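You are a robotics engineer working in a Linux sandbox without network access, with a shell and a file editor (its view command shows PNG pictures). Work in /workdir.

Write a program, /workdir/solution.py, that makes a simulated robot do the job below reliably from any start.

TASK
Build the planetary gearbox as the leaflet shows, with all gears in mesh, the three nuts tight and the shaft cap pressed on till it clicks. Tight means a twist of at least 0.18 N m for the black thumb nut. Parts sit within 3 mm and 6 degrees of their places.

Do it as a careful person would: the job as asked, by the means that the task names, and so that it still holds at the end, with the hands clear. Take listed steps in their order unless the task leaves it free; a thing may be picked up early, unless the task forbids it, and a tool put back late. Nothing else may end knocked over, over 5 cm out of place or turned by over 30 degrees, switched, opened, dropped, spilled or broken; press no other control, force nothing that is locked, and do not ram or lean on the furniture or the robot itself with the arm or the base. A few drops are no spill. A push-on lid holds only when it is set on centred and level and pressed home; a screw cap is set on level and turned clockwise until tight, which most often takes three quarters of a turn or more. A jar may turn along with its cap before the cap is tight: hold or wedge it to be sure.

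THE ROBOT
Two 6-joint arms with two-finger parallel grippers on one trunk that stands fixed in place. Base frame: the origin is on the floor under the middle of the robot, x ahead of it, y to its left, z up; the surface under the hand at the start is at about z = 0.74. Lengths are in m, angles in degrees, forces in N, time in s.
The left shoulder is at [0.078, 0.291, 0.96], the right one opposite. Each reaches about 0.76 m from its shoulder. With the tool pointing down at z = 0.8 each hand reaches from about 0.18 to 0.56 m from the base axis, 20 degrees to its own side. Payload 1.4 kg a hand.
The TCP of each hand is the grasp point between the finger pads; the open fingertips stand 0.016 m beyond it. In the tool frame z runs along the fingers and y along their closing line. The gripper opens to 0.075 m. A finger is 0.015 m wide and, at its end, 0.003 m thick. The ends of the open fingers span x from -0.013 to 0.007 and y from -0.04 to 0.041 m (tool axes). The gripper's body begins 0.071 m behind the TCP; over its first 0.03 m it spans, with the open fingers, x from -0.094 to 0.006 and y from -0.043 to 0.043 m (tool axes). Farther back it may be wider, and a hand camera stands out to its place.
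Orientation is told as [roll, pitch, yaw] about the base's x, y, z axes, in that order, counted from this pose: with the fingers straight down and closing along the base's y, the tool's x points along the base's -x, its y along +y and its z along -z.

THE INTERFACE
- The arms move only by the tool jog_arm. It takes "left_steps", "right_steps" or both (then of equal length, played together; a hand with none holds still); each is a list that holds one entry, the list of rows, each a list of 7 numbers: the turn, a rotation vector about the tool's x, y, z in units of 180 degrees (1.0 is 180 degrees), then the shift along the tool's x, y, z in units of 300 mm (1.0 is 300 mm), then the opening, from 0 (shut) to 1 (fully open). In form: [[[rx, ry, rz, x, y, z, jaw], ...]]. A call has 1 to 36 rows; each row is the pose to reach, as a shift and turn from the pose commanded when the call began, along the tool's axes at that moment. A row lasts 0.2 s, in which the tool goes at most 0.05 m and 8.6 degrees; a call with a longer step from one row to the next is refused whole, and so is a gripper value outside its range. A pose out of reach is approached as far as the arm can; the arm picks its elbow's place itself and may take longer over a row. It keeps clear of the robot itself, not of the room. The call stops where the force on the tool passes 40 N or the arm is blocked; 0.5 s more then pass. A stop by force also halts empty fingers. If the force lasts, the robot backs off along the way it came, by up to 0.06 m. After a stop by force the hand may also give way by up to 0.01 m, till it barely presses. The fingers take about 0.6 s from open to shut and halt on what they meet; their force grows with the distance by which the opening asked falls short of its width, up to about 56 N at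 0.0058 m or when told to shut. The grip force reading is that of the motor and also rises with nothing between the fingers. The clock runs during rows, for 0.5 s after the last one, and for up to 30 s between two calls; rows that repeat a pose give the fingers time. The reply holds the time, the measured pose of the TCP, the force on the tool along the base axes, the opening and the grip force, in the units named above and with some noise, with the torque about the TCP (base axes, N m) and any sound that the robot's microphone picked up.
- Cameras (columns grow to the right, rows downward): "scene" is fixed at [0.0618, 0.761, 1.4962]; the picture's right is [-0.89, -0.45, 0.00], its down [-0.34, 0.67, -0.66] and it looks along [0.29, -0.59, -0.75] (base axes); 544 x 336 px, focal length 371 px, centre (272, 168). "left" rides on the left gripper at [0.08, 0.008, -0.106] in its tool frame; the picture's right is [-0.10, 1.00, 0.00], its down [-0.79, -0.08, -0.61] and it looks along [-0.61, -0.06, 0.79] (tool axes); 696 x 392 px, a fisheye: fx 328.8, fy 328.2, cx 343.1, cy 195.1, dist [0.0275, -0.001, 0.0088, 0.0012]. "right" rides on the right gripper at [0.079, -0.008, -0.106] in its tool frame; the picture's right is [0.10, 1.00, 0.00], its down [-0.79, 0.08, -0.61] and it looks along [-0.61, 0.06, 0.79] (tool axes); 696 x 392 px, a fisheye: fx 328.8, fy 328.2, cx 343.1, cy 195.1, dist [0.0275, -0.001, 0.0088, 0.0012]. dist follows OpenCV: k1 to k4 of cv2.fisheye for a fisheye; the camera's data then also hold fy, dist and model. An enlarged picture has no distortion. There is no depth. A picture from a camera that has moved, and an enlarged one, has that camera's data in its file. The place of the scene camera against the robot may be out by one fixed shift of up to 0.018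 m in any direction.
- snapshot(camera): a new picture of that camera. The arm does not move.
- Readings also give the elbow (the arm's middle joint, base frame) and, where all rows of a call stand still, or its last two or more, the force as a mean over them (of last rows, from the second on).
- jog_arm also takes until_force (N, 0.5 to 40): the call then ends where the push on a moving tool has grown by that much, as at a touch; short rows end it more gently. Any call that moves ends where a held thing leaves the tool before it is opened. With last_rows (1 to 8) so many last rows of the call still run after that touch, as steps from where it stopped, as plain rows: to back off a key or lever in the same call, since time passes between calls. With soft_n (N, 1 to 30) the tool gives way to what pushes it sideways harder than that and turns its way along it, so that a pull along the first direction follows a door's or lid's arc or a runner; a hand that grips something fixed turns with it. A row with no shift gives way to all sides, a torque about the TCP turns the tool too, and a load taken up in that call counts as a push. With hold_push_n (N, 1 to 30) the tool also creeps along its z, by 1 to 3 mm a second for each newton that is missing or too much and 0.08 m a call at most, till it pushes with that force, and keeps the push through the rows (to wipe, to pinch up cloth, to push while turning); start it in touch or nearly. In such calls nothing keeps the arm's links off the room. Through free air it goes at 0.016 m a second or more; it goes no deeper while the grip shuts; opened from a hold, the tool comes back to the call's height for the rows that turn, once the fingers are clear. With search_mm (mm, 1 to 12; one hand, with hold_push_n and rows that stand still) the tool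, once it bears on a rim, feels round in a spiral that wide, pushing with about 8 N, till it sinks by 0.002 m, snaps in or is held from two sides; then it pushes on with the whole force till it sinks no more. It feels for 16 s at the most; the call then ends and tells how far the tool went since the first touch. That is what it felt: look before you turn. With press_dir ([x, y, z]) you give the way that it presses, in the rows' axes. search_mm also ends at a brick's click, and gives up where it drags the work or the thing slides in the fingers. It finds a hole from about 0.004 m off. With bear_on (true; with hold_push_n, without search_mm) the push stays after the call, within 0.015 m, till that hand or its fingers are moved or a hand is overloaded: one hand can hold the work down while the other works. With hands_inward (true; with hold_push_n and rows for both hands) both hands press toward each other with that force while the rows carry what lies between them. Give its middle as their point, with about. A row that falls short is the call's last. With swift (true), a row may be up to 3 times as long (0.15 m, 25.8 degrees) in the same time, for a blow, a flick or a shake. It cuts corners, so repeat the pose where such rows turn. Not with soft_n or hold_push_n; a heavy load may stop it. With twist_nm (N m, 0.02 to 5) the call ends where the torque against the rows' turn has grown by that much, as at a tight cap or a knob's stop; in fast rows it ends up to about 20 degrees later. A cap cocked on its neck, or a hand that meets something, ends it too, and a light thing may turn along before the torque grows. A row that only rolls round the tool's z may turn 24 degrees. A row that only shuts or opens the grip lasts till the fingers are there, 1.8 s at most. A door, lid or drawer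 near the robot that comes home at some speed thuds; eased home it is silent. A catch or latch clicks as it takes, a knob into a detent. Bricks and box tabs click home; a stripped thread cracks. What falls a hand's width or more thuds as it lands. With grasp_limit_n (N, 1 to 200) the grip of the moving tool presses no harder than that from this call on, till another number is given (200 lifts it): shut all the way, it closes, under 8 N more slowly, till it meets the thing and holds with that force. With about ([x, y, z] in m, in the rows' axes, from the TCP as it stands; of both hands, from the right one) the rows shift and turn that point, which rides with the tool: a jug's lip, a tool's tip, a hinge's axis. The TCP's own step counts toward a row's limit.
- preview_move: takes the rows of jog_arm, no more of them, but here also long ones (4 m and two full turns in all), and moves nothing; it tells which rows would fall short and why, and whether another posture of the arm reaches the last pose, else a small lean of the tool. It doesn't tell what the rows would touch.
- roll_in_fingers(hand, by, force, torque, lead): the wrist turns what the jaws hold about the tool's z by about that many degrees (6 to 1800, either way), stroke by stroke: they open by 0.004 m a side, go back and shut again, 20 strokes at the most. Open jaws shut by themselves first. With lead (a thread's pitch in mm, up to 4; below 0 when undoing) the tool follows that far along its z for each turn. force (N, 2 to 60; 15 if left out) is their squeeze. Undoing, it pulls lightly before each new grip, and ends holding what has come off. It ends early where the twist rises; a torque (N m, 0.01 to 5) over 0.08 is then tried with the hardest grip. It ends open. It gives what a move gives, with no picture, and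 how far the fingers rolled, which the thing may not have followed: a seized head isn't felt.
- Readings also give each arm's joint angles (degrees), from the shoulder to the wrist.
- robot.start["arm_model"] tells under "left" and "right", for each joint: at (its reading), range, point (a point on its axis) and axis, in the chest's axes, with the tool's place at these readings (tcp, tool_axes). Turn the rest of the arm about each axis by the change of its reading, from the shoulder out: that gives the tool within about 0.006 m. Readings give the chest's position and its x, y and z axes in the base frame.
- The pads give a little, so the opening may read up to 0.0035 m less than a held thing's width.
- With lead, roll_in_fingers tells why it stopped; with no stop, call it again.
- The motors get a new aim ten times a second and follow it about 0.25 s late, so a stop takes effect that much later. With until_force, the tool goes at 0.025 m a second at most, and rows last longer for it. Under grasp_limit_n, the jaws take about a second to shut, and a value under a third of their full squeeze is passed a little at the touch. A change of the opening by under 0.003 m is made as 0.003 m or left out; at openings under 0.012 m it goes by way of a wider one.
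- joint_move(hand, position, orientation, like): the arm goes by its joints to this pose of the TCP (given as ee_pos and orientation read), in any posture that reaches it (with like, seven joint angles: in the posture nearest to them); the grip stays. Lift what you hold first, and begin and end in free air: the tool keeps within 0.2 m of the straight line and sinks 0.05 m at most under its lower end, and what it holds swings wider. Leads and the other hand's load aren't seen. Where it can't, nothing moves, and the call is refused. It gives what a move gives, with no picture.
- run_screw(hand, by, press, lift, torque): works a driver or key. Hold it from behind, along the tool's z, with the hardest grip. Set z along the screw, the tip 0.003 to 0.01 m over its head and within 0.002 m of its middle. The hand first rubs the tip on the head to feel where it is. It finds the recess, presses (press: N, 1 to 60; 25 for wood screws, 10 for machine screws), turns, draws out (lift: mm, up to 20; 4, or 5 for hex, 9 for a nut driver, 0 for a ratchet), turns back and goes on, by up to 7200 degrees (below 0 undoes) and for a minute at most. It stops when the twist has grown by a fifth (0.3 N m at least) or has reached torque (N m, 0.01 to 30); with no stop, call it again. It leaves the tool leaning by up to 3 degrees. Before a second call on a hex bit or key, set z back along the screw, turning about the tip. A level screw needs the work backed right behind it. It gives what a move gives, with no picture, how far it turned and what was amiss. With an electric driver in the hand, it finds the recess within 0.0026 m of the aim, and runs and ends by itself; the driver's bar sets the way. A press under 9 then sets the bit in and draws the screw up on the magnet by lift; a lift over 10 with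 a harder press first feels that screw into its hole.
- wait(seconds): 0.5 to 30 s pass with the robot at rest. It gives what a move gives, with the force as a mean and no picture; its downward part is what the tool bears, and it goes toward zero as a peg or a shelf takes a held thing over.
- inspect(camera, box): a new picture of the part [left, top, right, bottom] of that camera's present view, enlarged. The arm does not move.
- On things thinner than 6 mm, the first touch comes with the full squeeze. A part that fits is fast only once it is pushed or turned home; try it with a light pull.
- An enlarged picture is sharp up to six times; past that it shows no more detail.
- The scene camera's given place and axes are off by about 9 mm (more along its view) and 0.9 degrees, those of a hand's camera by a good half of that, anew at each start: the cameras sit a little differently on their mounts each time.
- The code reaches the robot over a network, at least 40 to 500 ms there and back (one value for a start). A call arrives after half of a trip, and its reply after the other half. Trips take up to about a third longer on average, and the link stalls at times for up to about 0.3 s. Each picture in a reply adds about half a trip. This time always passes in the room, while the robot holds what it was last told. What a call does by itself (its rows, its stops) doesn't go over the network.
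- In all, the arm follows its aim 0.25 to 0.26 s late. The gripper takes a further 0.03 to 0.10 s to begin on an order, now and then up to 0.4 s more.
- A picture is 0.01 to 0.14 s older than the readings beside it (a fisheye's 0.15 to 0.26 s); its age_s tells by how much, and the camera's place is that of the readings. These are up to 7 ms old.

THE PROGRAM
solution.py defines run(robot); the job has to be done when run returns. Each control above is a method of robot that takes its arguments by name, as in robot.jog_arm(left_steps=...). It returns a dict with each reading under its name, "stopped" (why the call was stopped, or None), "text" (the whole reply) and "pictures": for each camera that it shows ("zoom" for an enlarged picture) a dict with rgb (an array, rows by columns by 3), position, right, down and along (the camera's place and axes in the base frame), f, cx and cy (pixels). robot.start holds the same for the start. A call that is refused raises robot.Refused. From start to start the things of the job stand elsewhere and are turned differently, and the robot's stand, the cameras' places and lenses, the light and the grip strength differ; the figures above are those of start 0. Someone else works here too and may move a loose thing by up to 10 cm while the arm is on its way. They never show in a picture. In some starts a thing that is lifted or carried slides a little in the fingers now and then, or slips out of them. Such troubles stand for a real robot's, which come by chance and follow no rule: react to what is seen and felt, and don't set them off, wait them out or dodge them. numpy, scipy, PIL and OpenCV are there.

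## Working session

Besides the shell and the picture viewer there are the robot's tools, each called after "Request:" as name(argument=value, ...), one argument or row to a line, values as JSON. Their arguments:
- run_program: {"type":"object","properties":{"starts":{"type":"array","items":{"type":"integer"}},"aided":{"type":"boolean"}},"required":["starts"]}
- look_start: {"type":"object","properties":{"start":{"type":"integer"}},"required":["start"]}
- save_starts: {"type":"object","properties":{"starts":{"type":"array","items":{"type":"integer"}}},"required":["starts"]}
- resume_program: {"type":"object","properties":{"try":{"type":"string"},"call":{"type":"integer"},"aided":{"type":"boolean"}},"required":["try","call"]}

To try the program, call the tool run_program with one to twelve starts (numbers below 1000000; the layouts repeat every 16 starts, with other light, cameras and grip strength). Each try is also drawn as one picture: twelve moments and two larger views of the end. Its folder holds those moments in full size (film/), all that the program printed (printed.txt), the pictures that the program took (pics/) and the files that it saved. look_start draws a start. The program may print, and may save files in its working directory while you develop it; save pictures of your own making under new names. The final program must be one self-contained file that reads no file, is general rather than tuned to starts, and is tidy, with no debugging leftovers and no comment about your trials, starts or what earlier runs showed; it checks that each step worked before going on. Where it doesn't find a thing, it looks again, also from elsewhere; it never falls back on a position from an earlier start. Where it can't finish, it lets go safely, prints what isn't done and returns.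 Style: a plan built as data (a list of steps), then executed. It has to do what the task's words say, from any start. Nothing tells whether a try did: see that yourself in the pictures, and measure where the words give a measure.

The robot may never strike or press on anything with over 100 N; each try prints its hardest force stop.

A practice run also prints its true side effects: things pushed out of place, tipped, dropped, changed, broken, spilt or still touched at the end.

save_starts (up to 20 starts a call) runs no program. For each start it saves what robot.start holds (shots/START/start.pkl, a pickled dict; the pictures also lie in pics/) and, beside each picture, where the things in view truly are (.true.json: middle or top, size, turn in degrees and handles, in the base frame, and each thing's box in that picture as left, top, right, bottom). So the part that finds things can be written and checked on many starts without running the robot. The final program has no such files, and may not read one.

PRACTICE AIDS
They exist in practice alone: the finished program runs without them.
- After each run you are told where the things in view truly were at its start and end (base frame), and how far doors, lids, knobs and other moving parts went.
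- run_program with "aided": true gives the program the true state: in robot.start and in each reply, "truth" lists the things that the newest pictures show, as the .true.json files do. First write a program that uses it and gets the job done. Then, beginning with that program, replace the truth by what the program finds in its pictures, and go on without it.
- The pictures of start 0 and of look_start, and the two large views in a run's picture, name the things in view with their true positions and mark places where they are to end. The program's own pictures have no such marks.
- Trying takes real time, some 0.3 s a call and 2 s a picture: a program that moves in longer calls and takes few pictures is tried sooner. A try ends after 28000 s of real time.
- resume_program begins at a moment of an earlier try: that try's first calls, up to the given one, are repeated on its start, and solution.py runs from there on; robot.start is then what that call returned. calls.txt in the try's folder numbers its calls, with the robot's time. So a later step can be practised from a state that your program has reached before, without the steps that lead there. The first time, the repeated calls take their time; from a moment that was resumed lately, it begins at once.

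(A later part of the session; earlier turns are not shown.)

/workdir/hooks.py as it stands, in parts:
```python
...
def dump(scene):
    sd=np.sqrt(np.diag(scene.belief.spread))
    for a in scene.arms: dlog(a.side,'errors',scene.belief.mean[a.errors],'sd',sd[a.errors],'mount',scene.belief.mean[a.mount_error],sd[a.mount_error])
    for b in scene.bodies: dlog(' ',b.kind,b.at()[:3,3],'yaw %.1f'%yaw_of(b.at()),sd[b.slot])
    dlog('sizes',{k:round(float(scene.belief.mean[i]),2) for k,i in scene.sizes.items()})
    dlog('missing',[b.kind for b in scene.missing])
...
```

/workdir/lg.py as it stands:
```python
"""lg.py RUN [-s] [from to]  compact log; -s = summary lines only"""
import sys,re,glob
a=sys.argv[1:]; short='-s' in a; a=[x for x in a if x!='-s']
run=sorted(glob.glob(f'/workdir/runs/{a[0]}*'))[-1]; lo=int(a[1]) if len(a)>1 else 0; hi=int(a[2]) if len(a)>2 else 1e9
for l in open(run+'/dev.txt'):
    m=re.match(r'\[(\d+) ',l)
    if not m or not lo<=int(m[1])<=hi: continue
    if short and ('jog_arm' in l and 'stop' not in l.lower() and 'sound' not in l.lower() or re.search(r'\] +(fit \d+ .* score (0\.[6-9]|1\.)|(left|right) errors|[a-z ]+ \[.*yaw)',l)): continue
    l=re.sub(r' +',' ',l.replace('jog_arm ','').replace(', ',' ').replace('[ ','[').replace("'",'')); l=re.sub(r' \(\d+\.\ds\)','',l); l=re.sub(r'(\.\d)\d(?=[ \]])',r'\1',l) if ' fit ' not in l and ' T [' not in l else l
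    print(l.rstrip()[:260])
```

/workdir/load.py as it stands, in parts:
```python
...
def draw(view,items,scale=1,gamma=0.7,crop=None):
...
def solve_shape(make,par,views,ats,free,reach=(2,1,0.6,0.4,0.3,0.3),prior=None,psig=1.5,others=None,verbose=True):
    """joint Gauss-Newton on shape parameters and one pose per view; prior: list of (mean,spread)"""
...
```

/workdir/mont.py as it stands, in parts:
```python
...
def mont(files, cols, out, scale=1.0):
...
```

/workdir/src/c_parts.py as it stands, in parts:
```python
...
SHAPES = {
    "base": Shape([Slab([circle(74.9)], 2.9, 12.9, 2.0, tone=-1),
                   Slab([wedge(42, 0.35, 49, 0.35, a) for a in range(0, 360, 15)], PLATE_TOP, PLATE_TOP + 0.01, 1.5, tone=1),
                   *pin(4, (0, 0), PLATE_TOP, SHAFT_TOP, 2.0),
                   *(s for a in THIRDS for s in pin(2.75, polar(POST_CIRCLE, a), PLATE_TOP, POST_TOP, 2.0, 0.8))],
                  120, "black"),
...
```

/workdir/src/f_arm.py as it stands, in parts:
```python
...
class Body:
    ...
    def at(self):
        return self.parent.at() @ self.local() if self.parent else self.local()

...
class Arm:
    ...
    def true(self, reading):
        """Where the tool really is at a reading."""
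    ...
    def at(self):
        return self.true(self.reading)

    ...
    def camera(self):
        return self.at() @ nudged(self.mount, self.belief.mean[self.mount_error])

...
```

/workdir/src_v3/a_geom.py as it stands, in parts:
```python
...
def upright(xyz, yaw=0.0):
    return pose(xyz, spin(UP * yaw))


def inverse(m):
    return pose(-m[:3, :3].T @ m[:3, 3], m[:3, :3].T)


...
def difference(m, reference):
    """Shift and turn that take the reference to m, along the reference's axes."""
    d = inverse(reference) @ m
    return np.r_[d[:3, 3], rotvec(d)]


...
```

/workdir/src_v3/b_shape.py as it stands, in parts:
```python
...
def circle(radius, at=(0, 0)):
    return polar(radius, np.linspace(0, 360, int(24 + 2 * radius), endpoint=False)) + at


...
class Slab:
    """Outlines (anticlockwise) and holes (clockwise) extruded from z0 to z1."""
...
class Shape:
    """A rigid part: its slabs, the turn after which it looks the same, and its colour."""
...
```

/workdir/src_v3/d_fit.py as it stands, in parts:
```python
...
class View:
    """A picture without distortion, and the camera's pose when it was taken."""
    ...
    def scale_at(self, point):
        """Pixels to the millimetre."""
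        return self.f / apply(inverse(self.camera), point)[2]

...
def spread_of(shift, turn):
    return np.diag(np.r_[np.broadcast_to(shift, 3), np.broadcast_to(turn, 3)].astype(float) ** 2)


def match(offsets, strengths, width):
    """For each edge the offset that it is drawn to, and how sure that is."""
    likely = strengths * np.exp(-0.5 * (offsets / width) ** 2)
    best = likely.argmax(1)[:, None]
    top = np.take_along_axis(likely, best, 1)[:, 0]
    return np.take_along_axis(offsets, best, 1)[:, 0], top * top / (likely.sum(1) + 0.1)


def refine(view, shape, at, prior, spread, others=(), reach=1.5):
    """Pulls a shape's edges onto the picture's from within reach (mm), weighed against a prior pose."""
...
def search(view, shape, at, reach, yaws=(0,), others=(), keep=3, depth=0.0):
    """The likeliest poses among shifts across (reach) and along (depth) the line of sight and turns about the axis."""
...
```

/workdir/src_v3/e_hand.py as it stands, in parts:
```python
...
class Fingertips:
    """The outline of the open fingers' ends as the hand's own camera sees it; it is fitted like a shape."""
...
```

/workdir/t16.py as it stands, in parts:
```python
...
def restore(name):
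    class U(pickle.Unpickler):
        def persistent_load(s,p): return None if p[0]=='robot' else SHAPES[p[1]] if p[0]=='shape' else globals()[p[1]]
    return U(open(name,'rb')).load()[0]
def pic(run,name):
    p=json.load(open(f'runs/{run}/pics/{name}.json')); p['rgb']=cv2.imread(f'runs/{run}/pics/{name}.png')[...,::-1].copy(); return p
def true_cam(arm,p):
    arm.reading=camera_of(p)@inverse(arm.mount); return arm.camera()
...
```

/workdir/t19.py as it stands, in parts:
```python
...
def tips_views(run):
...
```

```bash
cd /workdir && cat t19.py && cat mont.py && python mont.py v/m.png 4 0.5 runs/033_start25/fits/0000_tips_*.jpg runs/033_start29/fits/0000_tips_*.jpg runs/033_start23/fits/0000_tips_*.jpg runs/033_start34/fits/0000_tips_*.jpg && for r in runs/033_*; do echo $r; grep -E 'mount (left|right)' $r/dev.txt | head -2; done
```

```text
from t16 import *
def tips_views(run):
    shop=restore(sorted(glob.glob(f'runs/{run}/state_00*'))[0]); out=[]
    calls=[l for l in open(f'runs/{run}/dev.txt') if 'mount ' in l and 'errors' not in l]
    zs=sorted(glob.glob(f'runs/{run}/pics/*zoom.json'))
    for arm in (shop.right,shop.left):
        ref=cv2.imread(f'runs/{run}/fits/0000_tips_{arm.side}.jpg')
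        best=min(zs[:45],key=lambda z:(lambda im:np.abs(255*(im/255)**.7-ref).mean() if im.shape==ref.shape else 1e9)(cv2.imread(z[:-4]+'png')))
        p=pic(run,os.path.basename(best)[:-5]); arm.reading=camera_of(p)@inverse(arm.mount)
        out.append((arm,View(p['rgb'],p['f'],p['cx'],p['cy'],arm.camera())))
    return shop,out
if __name__=='__main__':
  for run in sorted(os.path.basename(r) for r in glob.glob('runs/033*')):
    shop,vs=tips_views(run)
    for arm,view in vs:
        slopes=shop.belief.slopes(lambda: inverse(arm.camera())@arm.at(),arm.mount_error)
        before=slopes@shop.belief.spread@slopes.T+spread_of((0.5,0.3,0.5),0.8); tips=Fingertips(75)
        fits=[refine(view,tips,at,arm.at(),before,reach=2.5) for at in search(view,tips,arm.at(),20,depth=18,keep=6)]
        print(run,arm.side,[(round(float(f.score),2),np.round(difference(f.at,arm.at())[:3]).astype(int).tolist()) for f in fits[:4]])
import sys, cv2, numpy as np
def mont(files, cols, out, scale=1.0):
    ims=[cv2.imread(f) if isinstance(f,str) else f for f in files]
    if scale!=1: ims=[cv2.resize(i,None,fx=scale,fy=scale,interpolation=cv2.INTER_AREA if scale<1 else cv2.INTER_CUBIC) for i in ims]
    h=max(i.shape[0] for i in ims); w=max(i.shape[1] for i in ims)
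    rows=(len(ims)+cols-1)//cols
    M=np.zeros((rows*h,cols*w,3),np.uint8)
    for k,i in enumerate(ims):
        r,c=divmod(k,cols); M[r*h:r*h+i.shape[0],c*w:c*w+i.shape[1]]=i
    cv2.imwrite(out,M)
if __name__=='__main__':
    mont(sys.argv[4:],int(sys.argv[2]),sys.argv[1],float(sys.argv[3]))
runs/033_start23
[8 8s] mount right [ 2.3  -3.02 -5.13 -0.39 -0.06 -0.03]
[36 61s] mount left [ 1.69 -2.34 -7.87 -0.12  0.26 -0.  ]
runs/033_start24
[8 8s] mount right [-2.01  0.27 -0.05 -0.48 -0.15  0.18]
[36 54s] mount left [ 4.82 -1.93 -2.35 -0.29  0.28  0.05]
runs/033_start25
[8 10s] mount right [-7.97 -4.55 21.04 -0.19  0.02 -0.33]
[34 65s] mount left [  0.03  -3.28 -14.17  -0.39   0.07  -0.06]
runs/033_start26
[8 8s] mount right [-0.72  1.15 -2.85 -0.33 -0.09  0.04]
[37 55s] mount left [-0.27 -2.47 -8.35 -0.32  0.13  0.08]
runs/033_start27
[8 9s] mount right [-3.21 -0.88 -7.19 -0.37 -0.15 -0.08]
[40 65s] mount left [ 3.65  4.28  0.57 -0.59  0.08  0.05]
runs/033_start28
[8 8s] mount right [-1.89 -2.48  1.11 -0.29 -0.11 -0.09]
[33 54s] mount left [-1.22 -3.36  0.16 -0.36 -0.01  0.02]
runs/033_start29
[8 7s] mount right [0. 0. 0. 0. 0. 0.]
[36 54s] mount left [0. 0. 0. 0. 0. 0.]
runs/033_start34
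[8 9s] mount right [-0.36  7.17 -2.02 -0.56 -0.03 -0.07]
[34 59s] mount left [-0.87  5.4  -5.14 -0.55  0.09  0.03]
runs/033_start36
[8 9s] mount right [ 0.43 -1.52  6.3  -0.17 -0.   -0.35]
[38 66s] mount left [-1.95  0.83  6.65 -0.39  0.12  0.13]
runs/033_start37
[8 7s] mount right [-1.41 -3.56  2.93 -0.39  0.01 -0.04]
[37 51s] mount left [ 0.25 -0.68  0.29 -0.41  0.01 -0.02]
```

View /workdir/v/m.png

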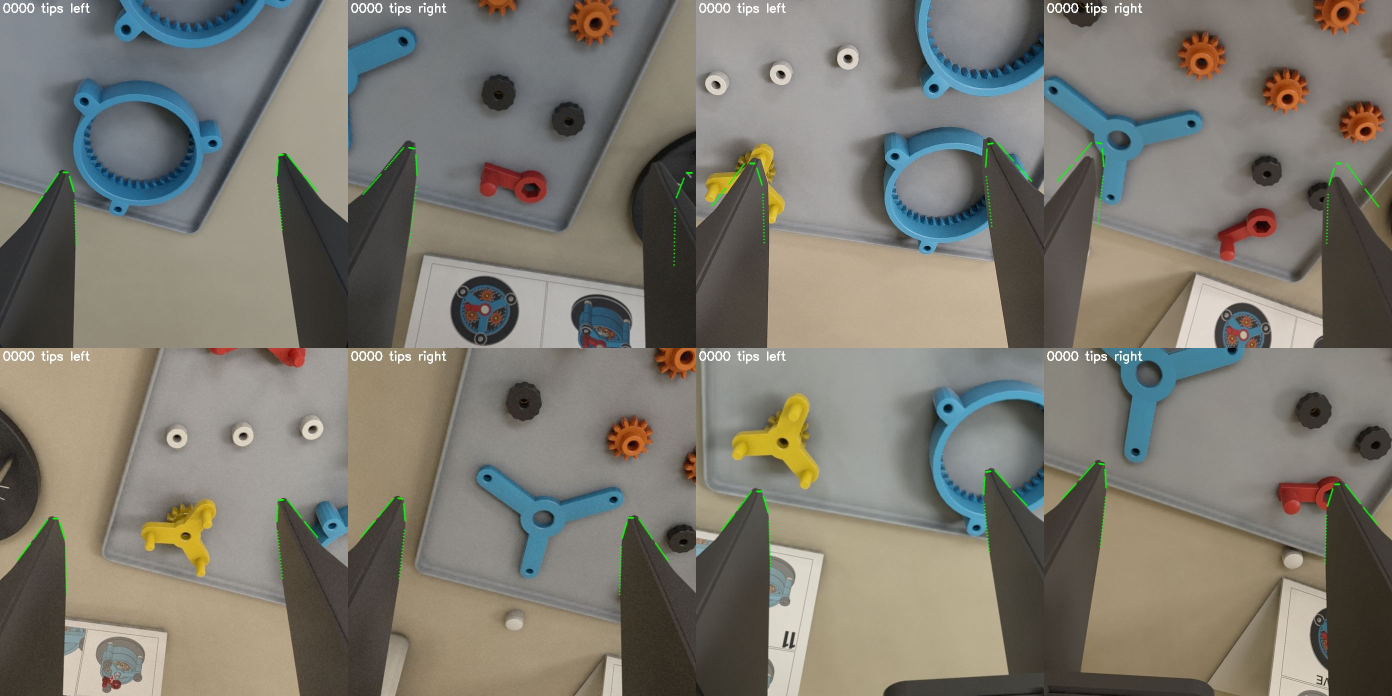

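```bash
cd /workdir && cat > t21.py <<'E'
from t19 import *
ims=[]
for run in ('033_start29','033_start25'):
    shop,vs=tips_views(run)
    for arm,view in vs:
        slopes=shop.belief.slopes(lambda: inverse(arm.camera())@arm.at(),arm.mount_error)
        before=slopes@shop.belief.spread@slopes.T+spread_of((0.5,0.3,0.5),0.8); tips=Fingertips(75)
        fits=[refine(view,tips,at,arm.at(),before,reach=2.5) for at in search(view,tips,arm.at(),20,depth=18,keep=6)]
        print(run,arm.side,[(round(float(f.score),2),np.round(difference(f.at,arm.at())[:3]).astype(int).tolist()) for f in fits[:4]])
        f=max(fits,key=lambda f:f.score)
        im=draw(view,[(tips,f.at)]); ims.append(im[250:600])
mont(ims,2,'v/m.png',1.0)
E
python t21.py
```

```text
033_start29 right [(0.43, [-4, -1, 0]), (0.3, [-8, -2, 3]), (0.24, [-21, 8, 22]), (0.2, [-8, 0, -5])]
033_start29 left [(0.42, [-3, 0, 10]), (0.49, [-12, -5, 21]), (0.22, [-8, 0, -1]), (0.42, [-3, 1, 11])]
033_start25 right [(0.54, [-2, 2, 3]), (0.51, [0, 3, 2]), (0.58, [10, 7, -19]), (0.52, [-3, 1, 9])]
033_start25 left [(0.8, [-11, -1, 10]), (0.8, [-11, -1, 10]), (0.8, [-11, -1, 10]), (0.43, [1, -6, -13])]
```

View /workdir/v/m.png

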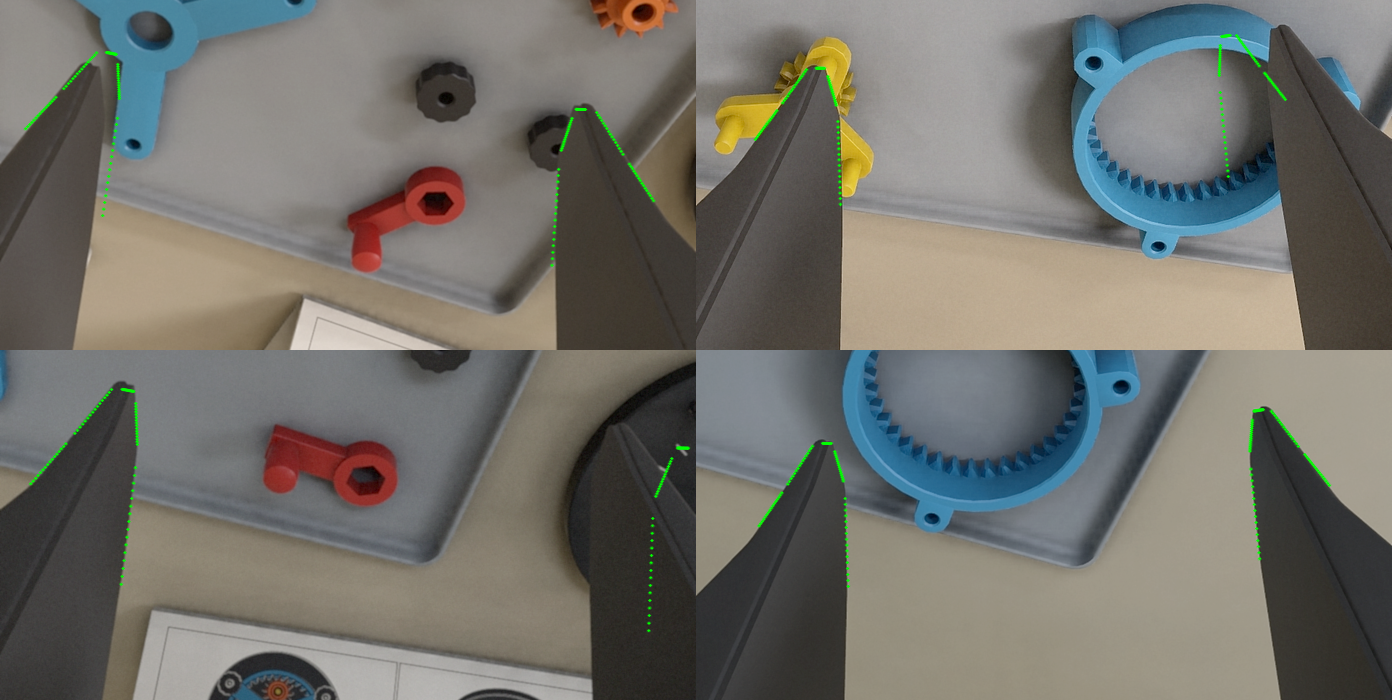

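```bash
cd /workdir && for r in 23 24 26 27 28; do ls runs/033_start$r/fits | grep -E '_cap_' | tr '\n' ' '; echo; done; cat x_cap.py | head -40
```

```text
0005_c12_cap_0.53.jpg 0022_c20_cap_0.78.jpg 0023_c20_cap_0.79.jpg 0497_c703_cap_0.79.jpg 0498_c714_cap_0.72.jpg 0500_c719_cap_0.92.jpg 0502_c721_cap_0.91.jpg 0504_c723_cap_0.88.jpg 0506_c725_cap_0.86.jpg 0508_c729_cap_0.67.jpg 
0008_c13_cap_0.32.jpg 0051_c43_cap_0.73.jpg 0054_c44_cap_0.71.jpg 0057_c45_cap_0.73.jpg 0069_c69_cap_0.49.jpg 0071_c73_cap_0.46.jpg 0073_c74_cap_0.73.jpg 0074_c74_cap_0.73.jpg 0459_c742_cap_0.74.jpg 0461_c747_cap_0.93.jpg 0463_c749_cap_0.90.jpg 0465_c751_cap_0.87.jpg 0467_c753_cap_0.90.jpg 0469_c755_cap_0.87.jpg 0471_c759_cap_0.66.jpg 0472_c759_cap_0.89.jpg 0474_c764_cap_0.68.jpg 0476_c769_cap_0.66.jpg 0477_c769_cap_0.85.jpg 0479_c771_cap_0.76.jpg 0481_c774_cap_0.70.jpg 0483_c776_cap_0.69.jpg 0485_c779_cap_0.67.jpg 0486_c779_cap_0.68.jpg 0488_c781_cap_0.78.jpg 0490_c785_cap_0.65.jpg 0491_c785_cap_0.63.jpg 0492_c788_cap_0.70.jpg 
0054_c43_cap_0.70.jpg 0057_c44_cap_0.68.jpg 0060_c45_cap_0.69.jpg 0083_c69_cap_0.40.jpg 0084_c70_cap_0.24.jpg 0087_c89_cap_0.80.jpg 0088_c92_cap_0.80.jpg 0089_c92_cap_0.81.jpg 0402_c652_cap_0.78.jpg 0403_c663_cap_0.73.jpg 0405_c668_cap_0.92.jpg 0407_c670_cap_0.93.jpg 0409_c672_cap_0.81.jpg 0411_c676_cap_0.65.jpg 0412_c676_cap_0.86.jpg 0414_c680_cap_0.77.jpg 0416_c685_cap_0.34.jpg 0417_c685_cap_0.92.jpg 0419_c687_cap_0.90.jpg 0421_c689_cap_0.90.jpg 0423_c692_cap_0.90.jpg 0425_c695_cap_0.85.jpg 0427_c698_cap_0.91.jpg 0429_c701_cap_0.91.jpg 0431_c703_cap_0.86.jpg 0433_c705_cap_0.88.jpg 0435_c711_cap_0.14.jpg 0436_c711_cap_0.48.jpg 0437_c713_cap_0.27.jpg 0438_c713_cap_0.38.jpg 0439_c715_cap_0.30.jpg 0440_c715_cap_0.48.jpg 0441_c717_cap_0.26.jpg 0442_c717_cap_0.41.jpg 0443_c720_cap_0.29.jpg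 0444_c720_cap_0.47.jpg 0445_c723_cap_0.27.jpg 0446_c723_cap_0.48.jpg 0447_c725_cap_0.30.jpg 0448_c725_cap_0.39.jpg 0450_c750_cap_0.25.jpg 0451_c767_cap_0.33.jpg 0452_c768_cap_0.35.jpg 0453_c771_cap_0.18.jpg 0454_c783_cap_0.47.jpg 0455_c794_cap_0.23.jpg 0457_c842_cap_0.24.jpg 0458_c859_cap_0.31.jpg 0459_c860_cap_0.35.jpg 0460_c874_cap_0.35.jpg 0461_c885_cap_0.20.jpg 0463_c916_cap_0.21.jpg 0464_c934_cap_0.26.jpg 0465_c949_cap_0.30.jpg 0466_c952_cap_0.31.jpg 0467_c966_cap_0.38.jpg 0468_c977_cap_0.23.jpg 0469_c987_cap_0.28.jpg 0471_c1008_cap_0.32.jpg 0472_c1011_cap_0.27.jpg 0473_c1040_cap_0.30.jpg 0474_c1045_cap_0.00.jpg 0475_c1055_cap_0.42.jpg 0476_c1066_cap_0.20.jpg 0478_c1097_cap_0.21.jpg 0479_c1115_cap_0.24.jpg 0480_c1132_cap_0.29.jpg 0481_c1135_cap_0.34.jpg 0482_c1136_cap_0.35.jpg 0483_c1148_cap_0.44.jpg 0484_c1159_cap_0.22.jpg 0486_c1190_cap_0.20.jpg 0487_c1208_cap_0.23.jpg 0488_c1239_cap_0.46.jpg 0489_c1250_cap_0.20.jpg 
0009_c14_cap_0.38.jpg 0027_c23_cap_0.41.jpg 0051_c46_cap_0.74.jpg 0054_c47_cap_0.80.jpg 0057_c48_cap_0.75.jpg 0070_c72_cap_0.65.jpg 0071_c73_cap_0.56.jpg 0073_c77_cap_0.72.jpg 0074_c77_cap_0.72.jpg 0400_c695_cap_0.70.jpg 0402_c700_cap_0.86.jpg 0404_c702_cap_0.81.jpg 0406_c704_cap_0.74.jpg 0408_c708_cap_0.61.jpg 0409_c708_cap_0.61.jpg 
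0018_c18_cap_0.71.jpg 0019_c18_cap_0.72.jpg 0021_c20_cap_0.91.jpg 0023_c22_cap_0.89.jpg 0027_c24_cap_0.84.jpg 0034_c26_cap_0.85.jpg 0363_c640_cap_0.70.jpg 0365_c645_cap_0.91.jpg 0367_c647_cap_0.90.jpg 0369_c649_cap_0.79.jpg 0371_c653_cap_0.66.jpg 0372_c653_cap_0.68.jpg 0373_c656_cap_0.65.jpg 0374_c656_cap_0.68.jpg 
def extra(shop,robot):
    seat=on_shaft(101)(shop)[0]
    cost,body,arm,grip,seat=best_way(shop.arms,shop.bodies,shop.loose('cap'),[seat])
    dlog('WAY',arm.side,grip.tilt,cost)
    shop.take(arm,body,grip)
    room=Room([o for o in shop.bodies if o is not body])
    cost,yaw,above=room.landing(arm,inverse(body.local()),grip.width,seat)
    tool=lambda h: seat.at(yaw,h)@inverse(body.local())
    shop.rise(arm,tool(22)[2,3]); shop.travel(arm,tool(22),rest=2)
    shop.line_up(arm,seat,yaw,14)
    shop.view_of(arm,body,10)
    save((shop,arm,body,grip,seat,yaw),f'cap_c{DEV.calls}.pkl')
    for h in (10,8,6,4,2,0,-2,-4,-6,-8,-10,-12,-14,-16,-18):
        r=arm.move(tool(h),stride=2,rest=3)
        dlog('H',h,difference(body.at(),seat.at(yaw)),r['text'].split('\n')[-3:])
        if h in (4,-2,-8,-14,-18): 
            shop.watch(arm,seat,body); dlog('SEEN',difference(body.at(),seat.at(yaw)))
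        if r['stopped'] or 'click' in r['text']: break
    shop.watch(arm,seat,body); dlog('SEEN',difference(body.at(),seat.at(yaw)))
    print(r['text'],{k:v for k,v in r.items() if k not in('text','pictures')})
    arm.move(shifted(tool(0),UP*difference(body.at(),seat.at(yaw))[2]),stride=3,rest=2)
    shop.let_go(arm,grip,shop.base,body.at(),[1,1,2,1,1,5])
    for turn,tilt in ((0,30),(50,40),(-50,40)):
        t=shop.vantage(arm,body.at()[:3,3],200,turn,0,tilt)
        if t is not None:
            shop.travel(arm,t,rest=2); shop.watch(arm,seat,body); shop.view_of(arm,body,10); dlog('SEEN',difference(body.at(),seat.at(yaw)))
```

```bash
cd /workdir && cat > crop.py <<'E'
"""crop.py out cols half scale fitsfile...  -> crops of overlays round the green dots, beside the raw picture"""
import sys,cv2,numpy as np,glob,os,re
from mont import mont
out,cols,half,scale=sys.argv[1],int(sys.argv[2]),int(sys.argv[3]),float(sys.argv[4]); ims=[]
for f in sys.argv[5:]:
    im=cv2.imread(f); g=(im[...,1]>200)&(im[...,0]<110)&(im[...,2]<110)
    ys,xs=np.nonzero(g); cy,cx=(int(np.clip(np.median(a),half,s-half)) for a,s in ((ys,im.shape[0]),(xs,im.shape[1])))
    c=im[cy-half:cy+half,cx-half:cx+half]; c=cv2.resize(c,None,fx=scale,fy=scale,interpolation=cv2.INTER_CUBIC)
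    cv2.putText(c,f.split('/')[1][4:]+' '+os.path.basename(f)[5:-4],(3,14),0,0.45,(255,255,255),1); ims.append(c)
mont(ims,cols,out)
E
python crop.py v/m.png 4 60 2.8 runs/033_start26/fits/{0402,0403,0405,0409,0411,0412,0414,0417}*cap* runs/033_start24/fits/{0471,0474,0490,0492}*cap*
```

```text
(no output)
```

View /workdir/v/m.png

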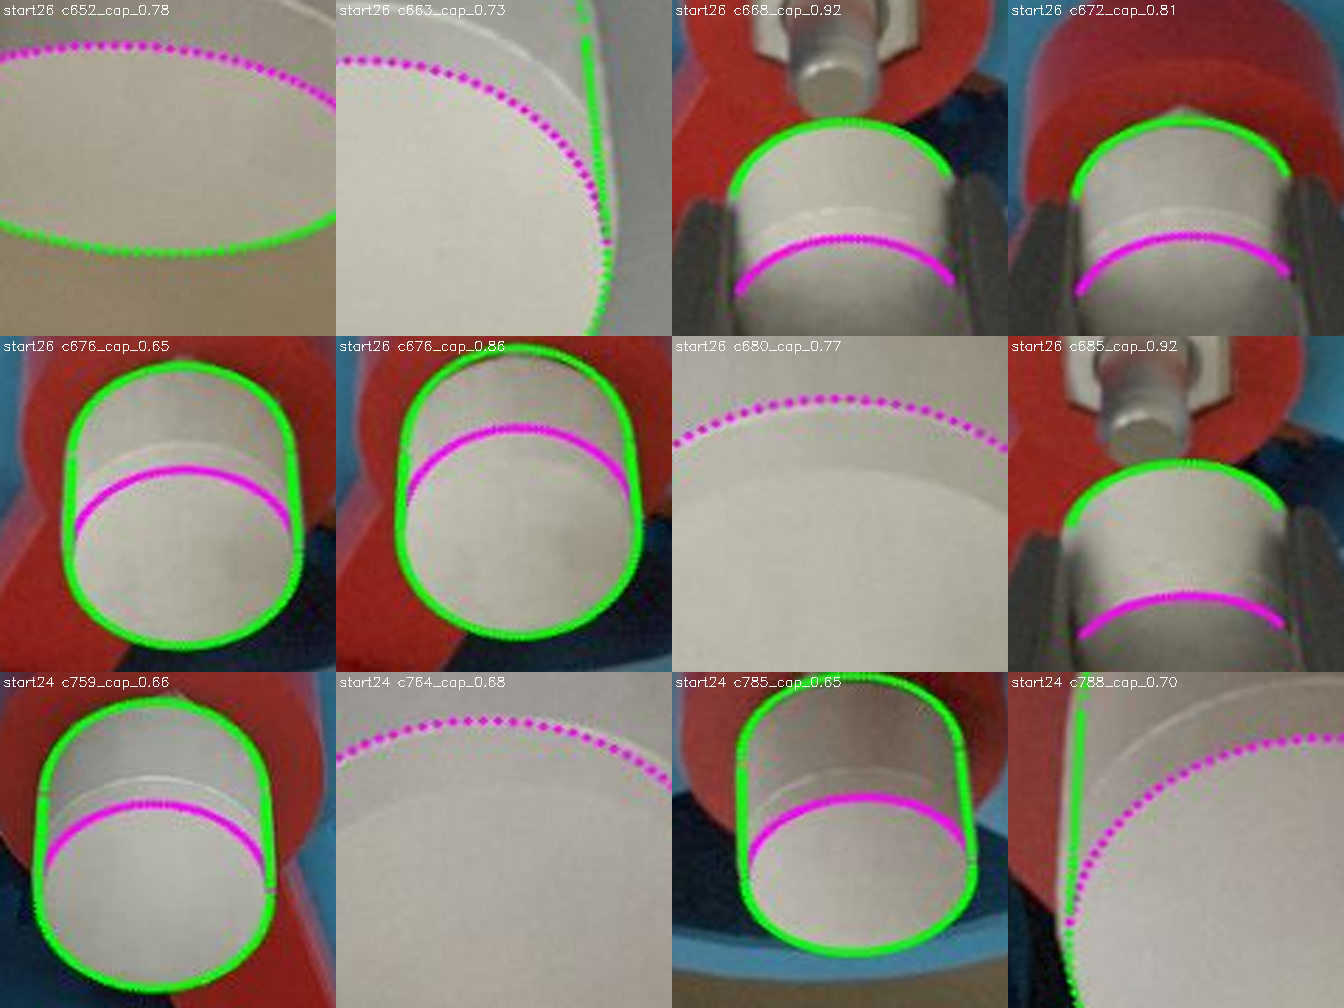

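```bash
cd /workdir && ls runs/033_start26/pics | grep zoom.png | awk -F_ '$1>=640 && $1<=720' | tr '\n' ' '; sed -n '650,666p' runs/033_start26/calls.txt | cut -c1-150; python lg.py 033_start26 650 680 | grep -E 'fit|STEP|sits'; ls runs/033_start26/*.pkl | tail -12; python - <<'E'
import json,glob
d=json.load(open(glob.glob('/workdir/shots/0/pics/*scene.true.json')[0] if glob.glob('/workdir/shots/0/pics/*scene.true.json') else glob.glob('/workdir/shots/0/*scene*.true.json')[0]))
import itertools
for s in range(16):
    for f in glob.glob(f'/workdir/shots/{s}/**/*.true.json',recursive=True):
        d=json.load(open(f)); d=d if isinstance(d,list) else d.get('things',d)
        for t in d:
            if 'cap' in t['name']: print(s,t); break
        else: continue
        break
E
```

```text
640_zoom.png 654_zoom.png 655_zoom.png 669_zoom.png 670_zoom.png 682_zoom.png 683_zoom.png 688_zoom.png 689_zoom.png 694_zoom.png 695_zoom.png 699_zoom.png 704_zoom.png 706_zoom.png 708_zoom.png 710_zoom.png 714_zoom.png 716_zoom.png 650 1535.7 s inspect
651 1555.8 s jog_arm
652 1556.3 s inspect
653 1559.4 s jog_arm
654 1560.5 s jog_arm
655 1563.8 s jog_arm
656 1569.5 s jog_arm
657 1571.6 s jog_arm
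658 1573.7 s jog_arm
659 1574.7 s jog_arm
660 1578.1 s jog_arm
661 1584.0 s jog_arm
662 1587.7 s jog_arm
663 1588.1 s inspect
664 1591.1 s jog_arm
665 1592.2 s jog_arm
666 1595.6 s jog_arm
[650 1535s] fit 399 r base score 0.70 n 1310 d [0.37 -0.11 0.4 0.02 -0.02 0.02] at [419.1 51.65 739.21] yaw -20.1
[650 1535s] fit 400 r sun score 0.68 n 251 d [-0.23 0.4 0.49 0.33 -0.02 -0.16] at [418.89 51.36 791.34] yaw 95.6
[650 1535s] fit 401 r crank score 0.87 n 385 d [0.03 0.32 0.18 0.17 0.31 0.2 ] at [419.7 51.39 827.01] yaw -114.2
[650 1535s] sits crank [0.0 0.1 0.1 0.1 0.2 -0. ]
[650 1535s] STEP 24 the cap on the shaft
[652 1556s] fit 402 r cap score 0.78 n 213 d [4.61 -1.56 -5.57 -0.03 0.1 0.34] at [678.89 -282.25 736.75] yaw 19.4
[663 1588s] fit 403 l cap score 0.73 n 213 d [2.18 -2.46 -0.1 0.21 -0.06 0.54] at [413.96 233.53 742.69] yaw 105.5
[668 1600s] fit 404 l base score 0.70 n 1467 d [0.52 0.16 0.14 -0.05 -0.05 0.21] at [418.5 50.46 739.11] yaw -19.9
[668 1600s] fit 405 l cap score 0.92 n 126 d [-0.14 -0.62 -0.39 0.33 -0.02 0.15] at [418.84 49.97 863.41] yaw 10.3
[670 1604s] fit 406 l base score 0.70 n 1517 d [0.05 0.53 -0.19 -0.06 -0.01 0.1 ] at [418.25 50.92 738.82] yaw -19.8
[670 1604s] fit 407 l cap score 0.93 n 125 d [-0.04 -0.34 -0.33 0.17 -0.04 0.1 ] at [418.88 50.7 854. ] yaw 10.4
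[672 1608s] fit 408 l base score 0.70 n 1581 d [0. 0.65 -0.06 -0.04 -0.04 0.03] at [418.3 51.28 738.96] yaw -19.9
[672 1608s] fit 409 l cap score 0.81 n 127 d [0.15 1.94 1.69 0.43 0.16 -0.06] at [418.34 52.47 842.05] yaw 10.2
[676 1613s] fit 410 l base score 0.70 n 1475 d [0.5 -0.31 0.49 -0.02 -0.1 0.01] at [418.55 50.53 739.47] yaw -19.9
[676 1613s] fit 411 l cap score 0.65 n 213 d [0.06 0.58 2.82 0.36 -0.01 -1.25] at [418.28 51.62 841.3 ] yaw 8.9
[676 1613s] fit 412 l cap score 0.86 n 211 d [0.3 3.3 7.23 -9.22 0.85 0.67] at [418.04 54.35 845.72] yaw 10.8
[676 1613s] sits cap [0.0 0.6 3.8 -8.9 0.8 -0. ]
[676 1613s] STEP 24 the cap on the shaft 1
[678 1618s] fit 413 l base score 0.70 n 1716 d [-0.61 0.11 -0.1 -0.09 0. 0.02] at [417.35 51.22 739.07] yaw -19.9
[680 1624s] fit 414 l cap score 0.77 n 213 d [0.74 2.24 2.74 0.25 0.19 -4.58] at [418.11 54.61 844.85] yaw 6.2
runs/033_start26/state_21_c537.pkl
runs/033_start26/state_22_c560.pkl
runs/033_start26/state_23_c633.pkl
runs/033_start26/state_24_c1003.pkl
runs/033_start26/state_24_c1091.pkl
runs/033_start26/state_24_c1184.pkl
runs/033_start26/state_24_c1275.pkl
runs/033_start26/state_24_c650.pkl
runs/033_start26/state_24_c676.pkl
runs/033_start26/state_24_c725.pkl
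runs/033_start26/state_24_c819.pkl
runs/033_start26/state_24_c910.pkl
```

```bash
cd /workdir && cat >> t16.py <<'E'
def zoom_of(run,call):
    ins=[int(l.split()[0]) for l in open(f'runs/{run}/calls.txt') if l.split()[-1:]==['inspect']]
    zs=sorted((os.path.basename(z)[:-5] for z in glob.glob(f'runs/{run}/pics/*zoom.json')),key=lambda z:int(z.split('_')[0]))
    assert len(ins)==len(zs),(len(ins),len(zs))
    return pic(run,zs[ins.index(call)])
def state_near(run,call):
    return restore(min(glob.glob(f'runs/{run}/state_*'),key=lambda s:abs(int(s.split('_c')[-1][:-4])-call)))
def logged_fits(run,kind):
    import re
    for l in open(f'runs/{run}/dev.txt'):
        m=re.match(r'\[(\d+) \d+s\] fit (\d+) (\w) (.*) score ([\d.]+) n (\d+) d \[(.*)\] at \[(.*)\] yaw (\S+)',l)
        if m and m[4]==kind: yield int(m[1]),m[3],float(m[5]),np.array(m[8].split(),float),float(m[9])
def view_at(run,call,side,shop=None):
    shop=shop or state_near(run,call); arm=shop.left if side=='l' else shop.right; p=zoom_of(run,call)
    return View(p['rgb'],p['f'],p['cx'],p['cy'],true_cam(arm,p)),arm,shop
E
cat > t22.py <<'E'
from t16 import *
views,ats=[],[]
for run in sorted(os.path.basename(r) for r in glob.glob('runs/033*')):
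    for call,side,score,at,yaw in logged_fits(run,'cap'):
        if call>600 and at[2]<760 and score>0.66:
            try: v,arm,shop=view_at(run,call,side)
            except AssertionError as e: print(run,e); continue
            if v.scale_at(at)>9: views.append(v); ats.append(upright(at,yaw)); print(run,call,v.scale_at(at),at)
pickle.dump([(v.rgb.astype(np.uint8),v.f,v.centre,v.camera,a) for v,a in zip(views,ats)],open('v/cap.pkl','wb'))
mont([draw(v,[(SHAPES['cap'],a)],crop=330) for v,a in zip(views,ats)][:12],4,'v/m.png')
E
python t22.py
```

```text
033_start23 703 9.148666170828283 [ 626.18 -118.14  738.98]
033_start23 714 9.702795294763272 [398.34  34.4  742.92]
033_start24 742 9.55885970190757 [ 500.41 -265.97  741.42]
033_start26 652 9.0953927658163 [ 678.89 -282.25  736.75]
033_start26 663 9.665435976945506 [413.96 233.53 742.69]
033_start27 695 9.383971696380154 [ 623.68 -264.54  737.6 ]
033_start28 640 9.575870302217279 [ 503.05 -202.49  741.91]
033_start29 683 9.31305824019356 [ 652.25 -238.89  738.95]
033_start29 694 9.563528978308547 [340.07 -60.59 741.83]
033_start34 999 9.208322775604357 [502.14 -54.24 738.54]
033_start36 641 9.602333477827207 [325.46 -57.82 742.48]
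033_start37 691 9.25861658347653 [629.08 -97.34 741.46]
033_start37 702 9.670754930306298 [383.89 -15.26 742.27]
```

View /workdir/v/m.png

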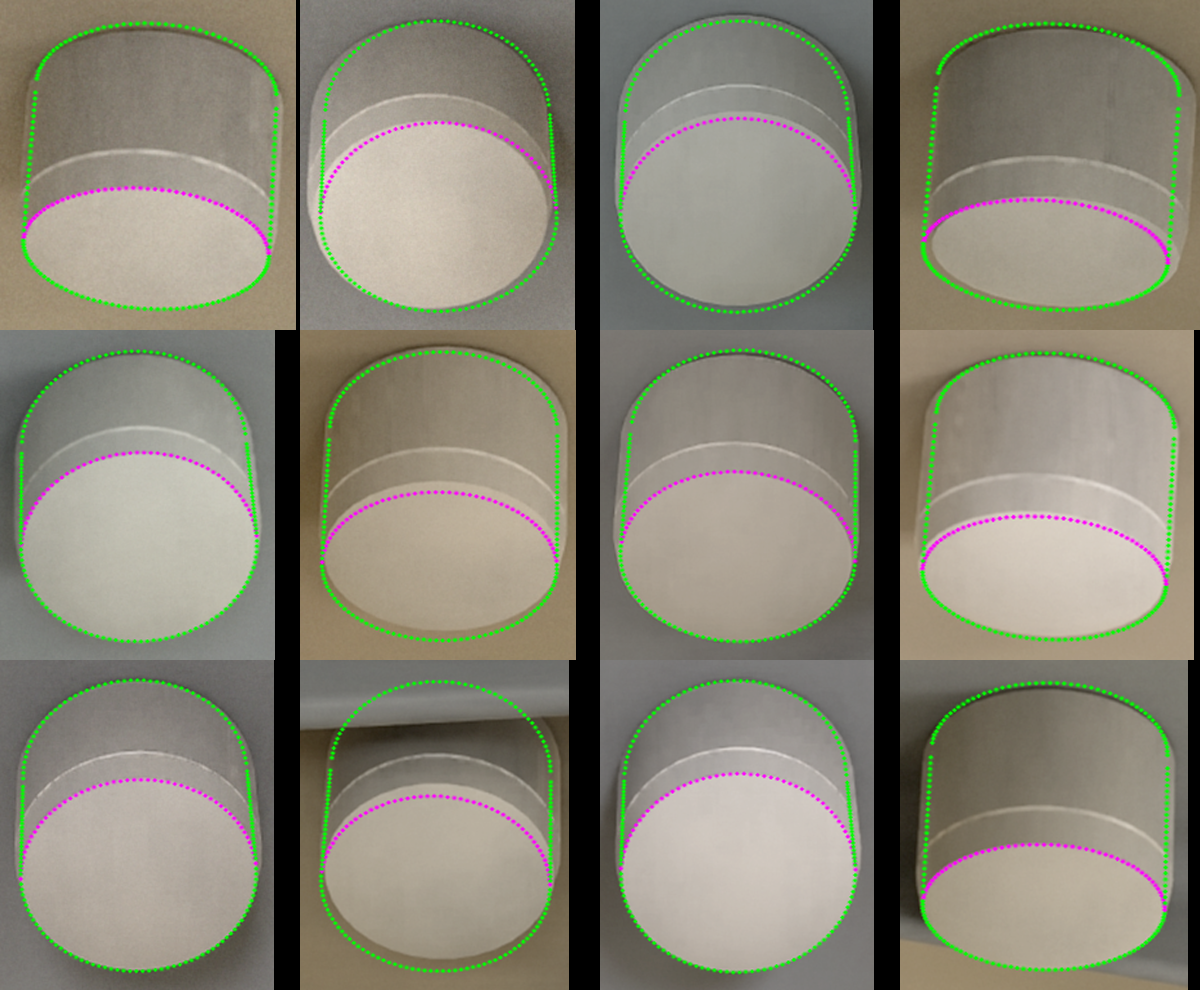

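```bash
cd /workdir && cat > t23.py <<'E'
from t16 import *
D=pickle.load(open('v/cap.pkl','rb')); D=[d for k,d in enumerate(D) if k!=9]
views=[View(r,f,*c,cam) for r,f,c,cam,a in D]; ats=[d[4] for d in D]
def make(p): return Shape([Slab([circle(p['r1'])],p['z0'],p['z1'],0.5),Slab([circle(p['r2'])],p['z1'],p['z2'],0.5)],0,'white')
for r1 in (9.5,10):
    par=dict(r1=r1,z0=0.3,z1=11*r1/9.5,r2=r1-0.6,z2=13.5*r1/9.5)
    prior=[(a,spread_of((8,8,8),(0.5,0.5,1))) for a in ats]
    par,out=solve_shape(make,par,views,ats,['z1','r2','z2'],prior=prior)
    print(np.array([o[2,3] for o in out]))
mont([draw(v,[(make(par),a)],crop=330) for v,a in zip(views,out)][:12],4,'v/m.png')
E
python t23.py; for r in 23 26 27; do python lg.py 033_start$r | grep -E 'STEP|gap [0-9.]+ (4|5)[0-9]\.' | awk '/STEP/{s=$0;n=0} !/STEP/{if(n++==1){match($0,/gap [0-9.]+ [0-9.]+/);print s, substr($0,RSTART,RLENGTH)}}' | grep -E 'cap|sun|spacer|crank|nut on' | cut -d' ' -f4- | tr '\n' ';'; echo; done
```

```text
z1=9.43(0.04)  r2=9.01(0.02)  z2=12.31(0.04) | scores [0.89 0.83 0.83 0.9  0.83 0.87 0.86 0.89 0.84 0.81 0.89 0.82]
[740.61 743.28 743.   738.36 743.74 738.65 743.01 740.44 743.31 743.82 743.23 743.61]
z1=9.89(0.04)  r2=9.49(0.01)  z2=12.93(0.04) | scores [0.88 0.83 0.84 0.87 0.83 0.88 0.86 0.88 0.84 0.8  0.88 0.83]
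[735.76 735.45 735.22 734.16 735.87 732.48 736.34 735.68 735.55 736.2  738.54 735.98]
2 a spacer on a post gap 14.6 53.6;3 a spacer on a post gap 14.8 54.2;4 a spacer on a post gap 14.6 54.4;15 the sun gear gap 16.9 54.1;17 a nut on a post gap 24.5 54.5;19 a nut on a post gap 24.5 54.2;21 a nut on a post gap 24.5 54.5;23 the crank gap 13.0 53.5;24 the cap on the shaft gap 17.6 54.1;
2 a spacer on a post gap 14.7 53.8;3 a spacer on a post gap 14.7 54.1;4 a spacer on a post gap 14.5 54.0;15 the sun gear gap 16.8 53.5;17 a nut on a post gap 24.3 53.3;19 a nut on a post gap 24.5 54.2;21 a nut on a post gap 24.3 54.8;23 the crank gap 13.0 53.8;24 the cap on the shaft gap 17.7 54.0;24 the cap on the shaft 1 gap 17.5 53.9;
2 a spacer on a post gap 14.6 53.8;3 a spacer on a post gap 14.8 53.6;4 a spacer on a post gap 14.8 53.9;15 the sun gear gap 16.4 54.1;17 a nut on a post gap 24.4 54.3;19 a nut on a post gap 24.2 53.4;21 a nut on a post gap 24.4 54.1;23 the crank gap 13.0 54.2;24 the cap on the shaft gap 17.7 53.8;
```

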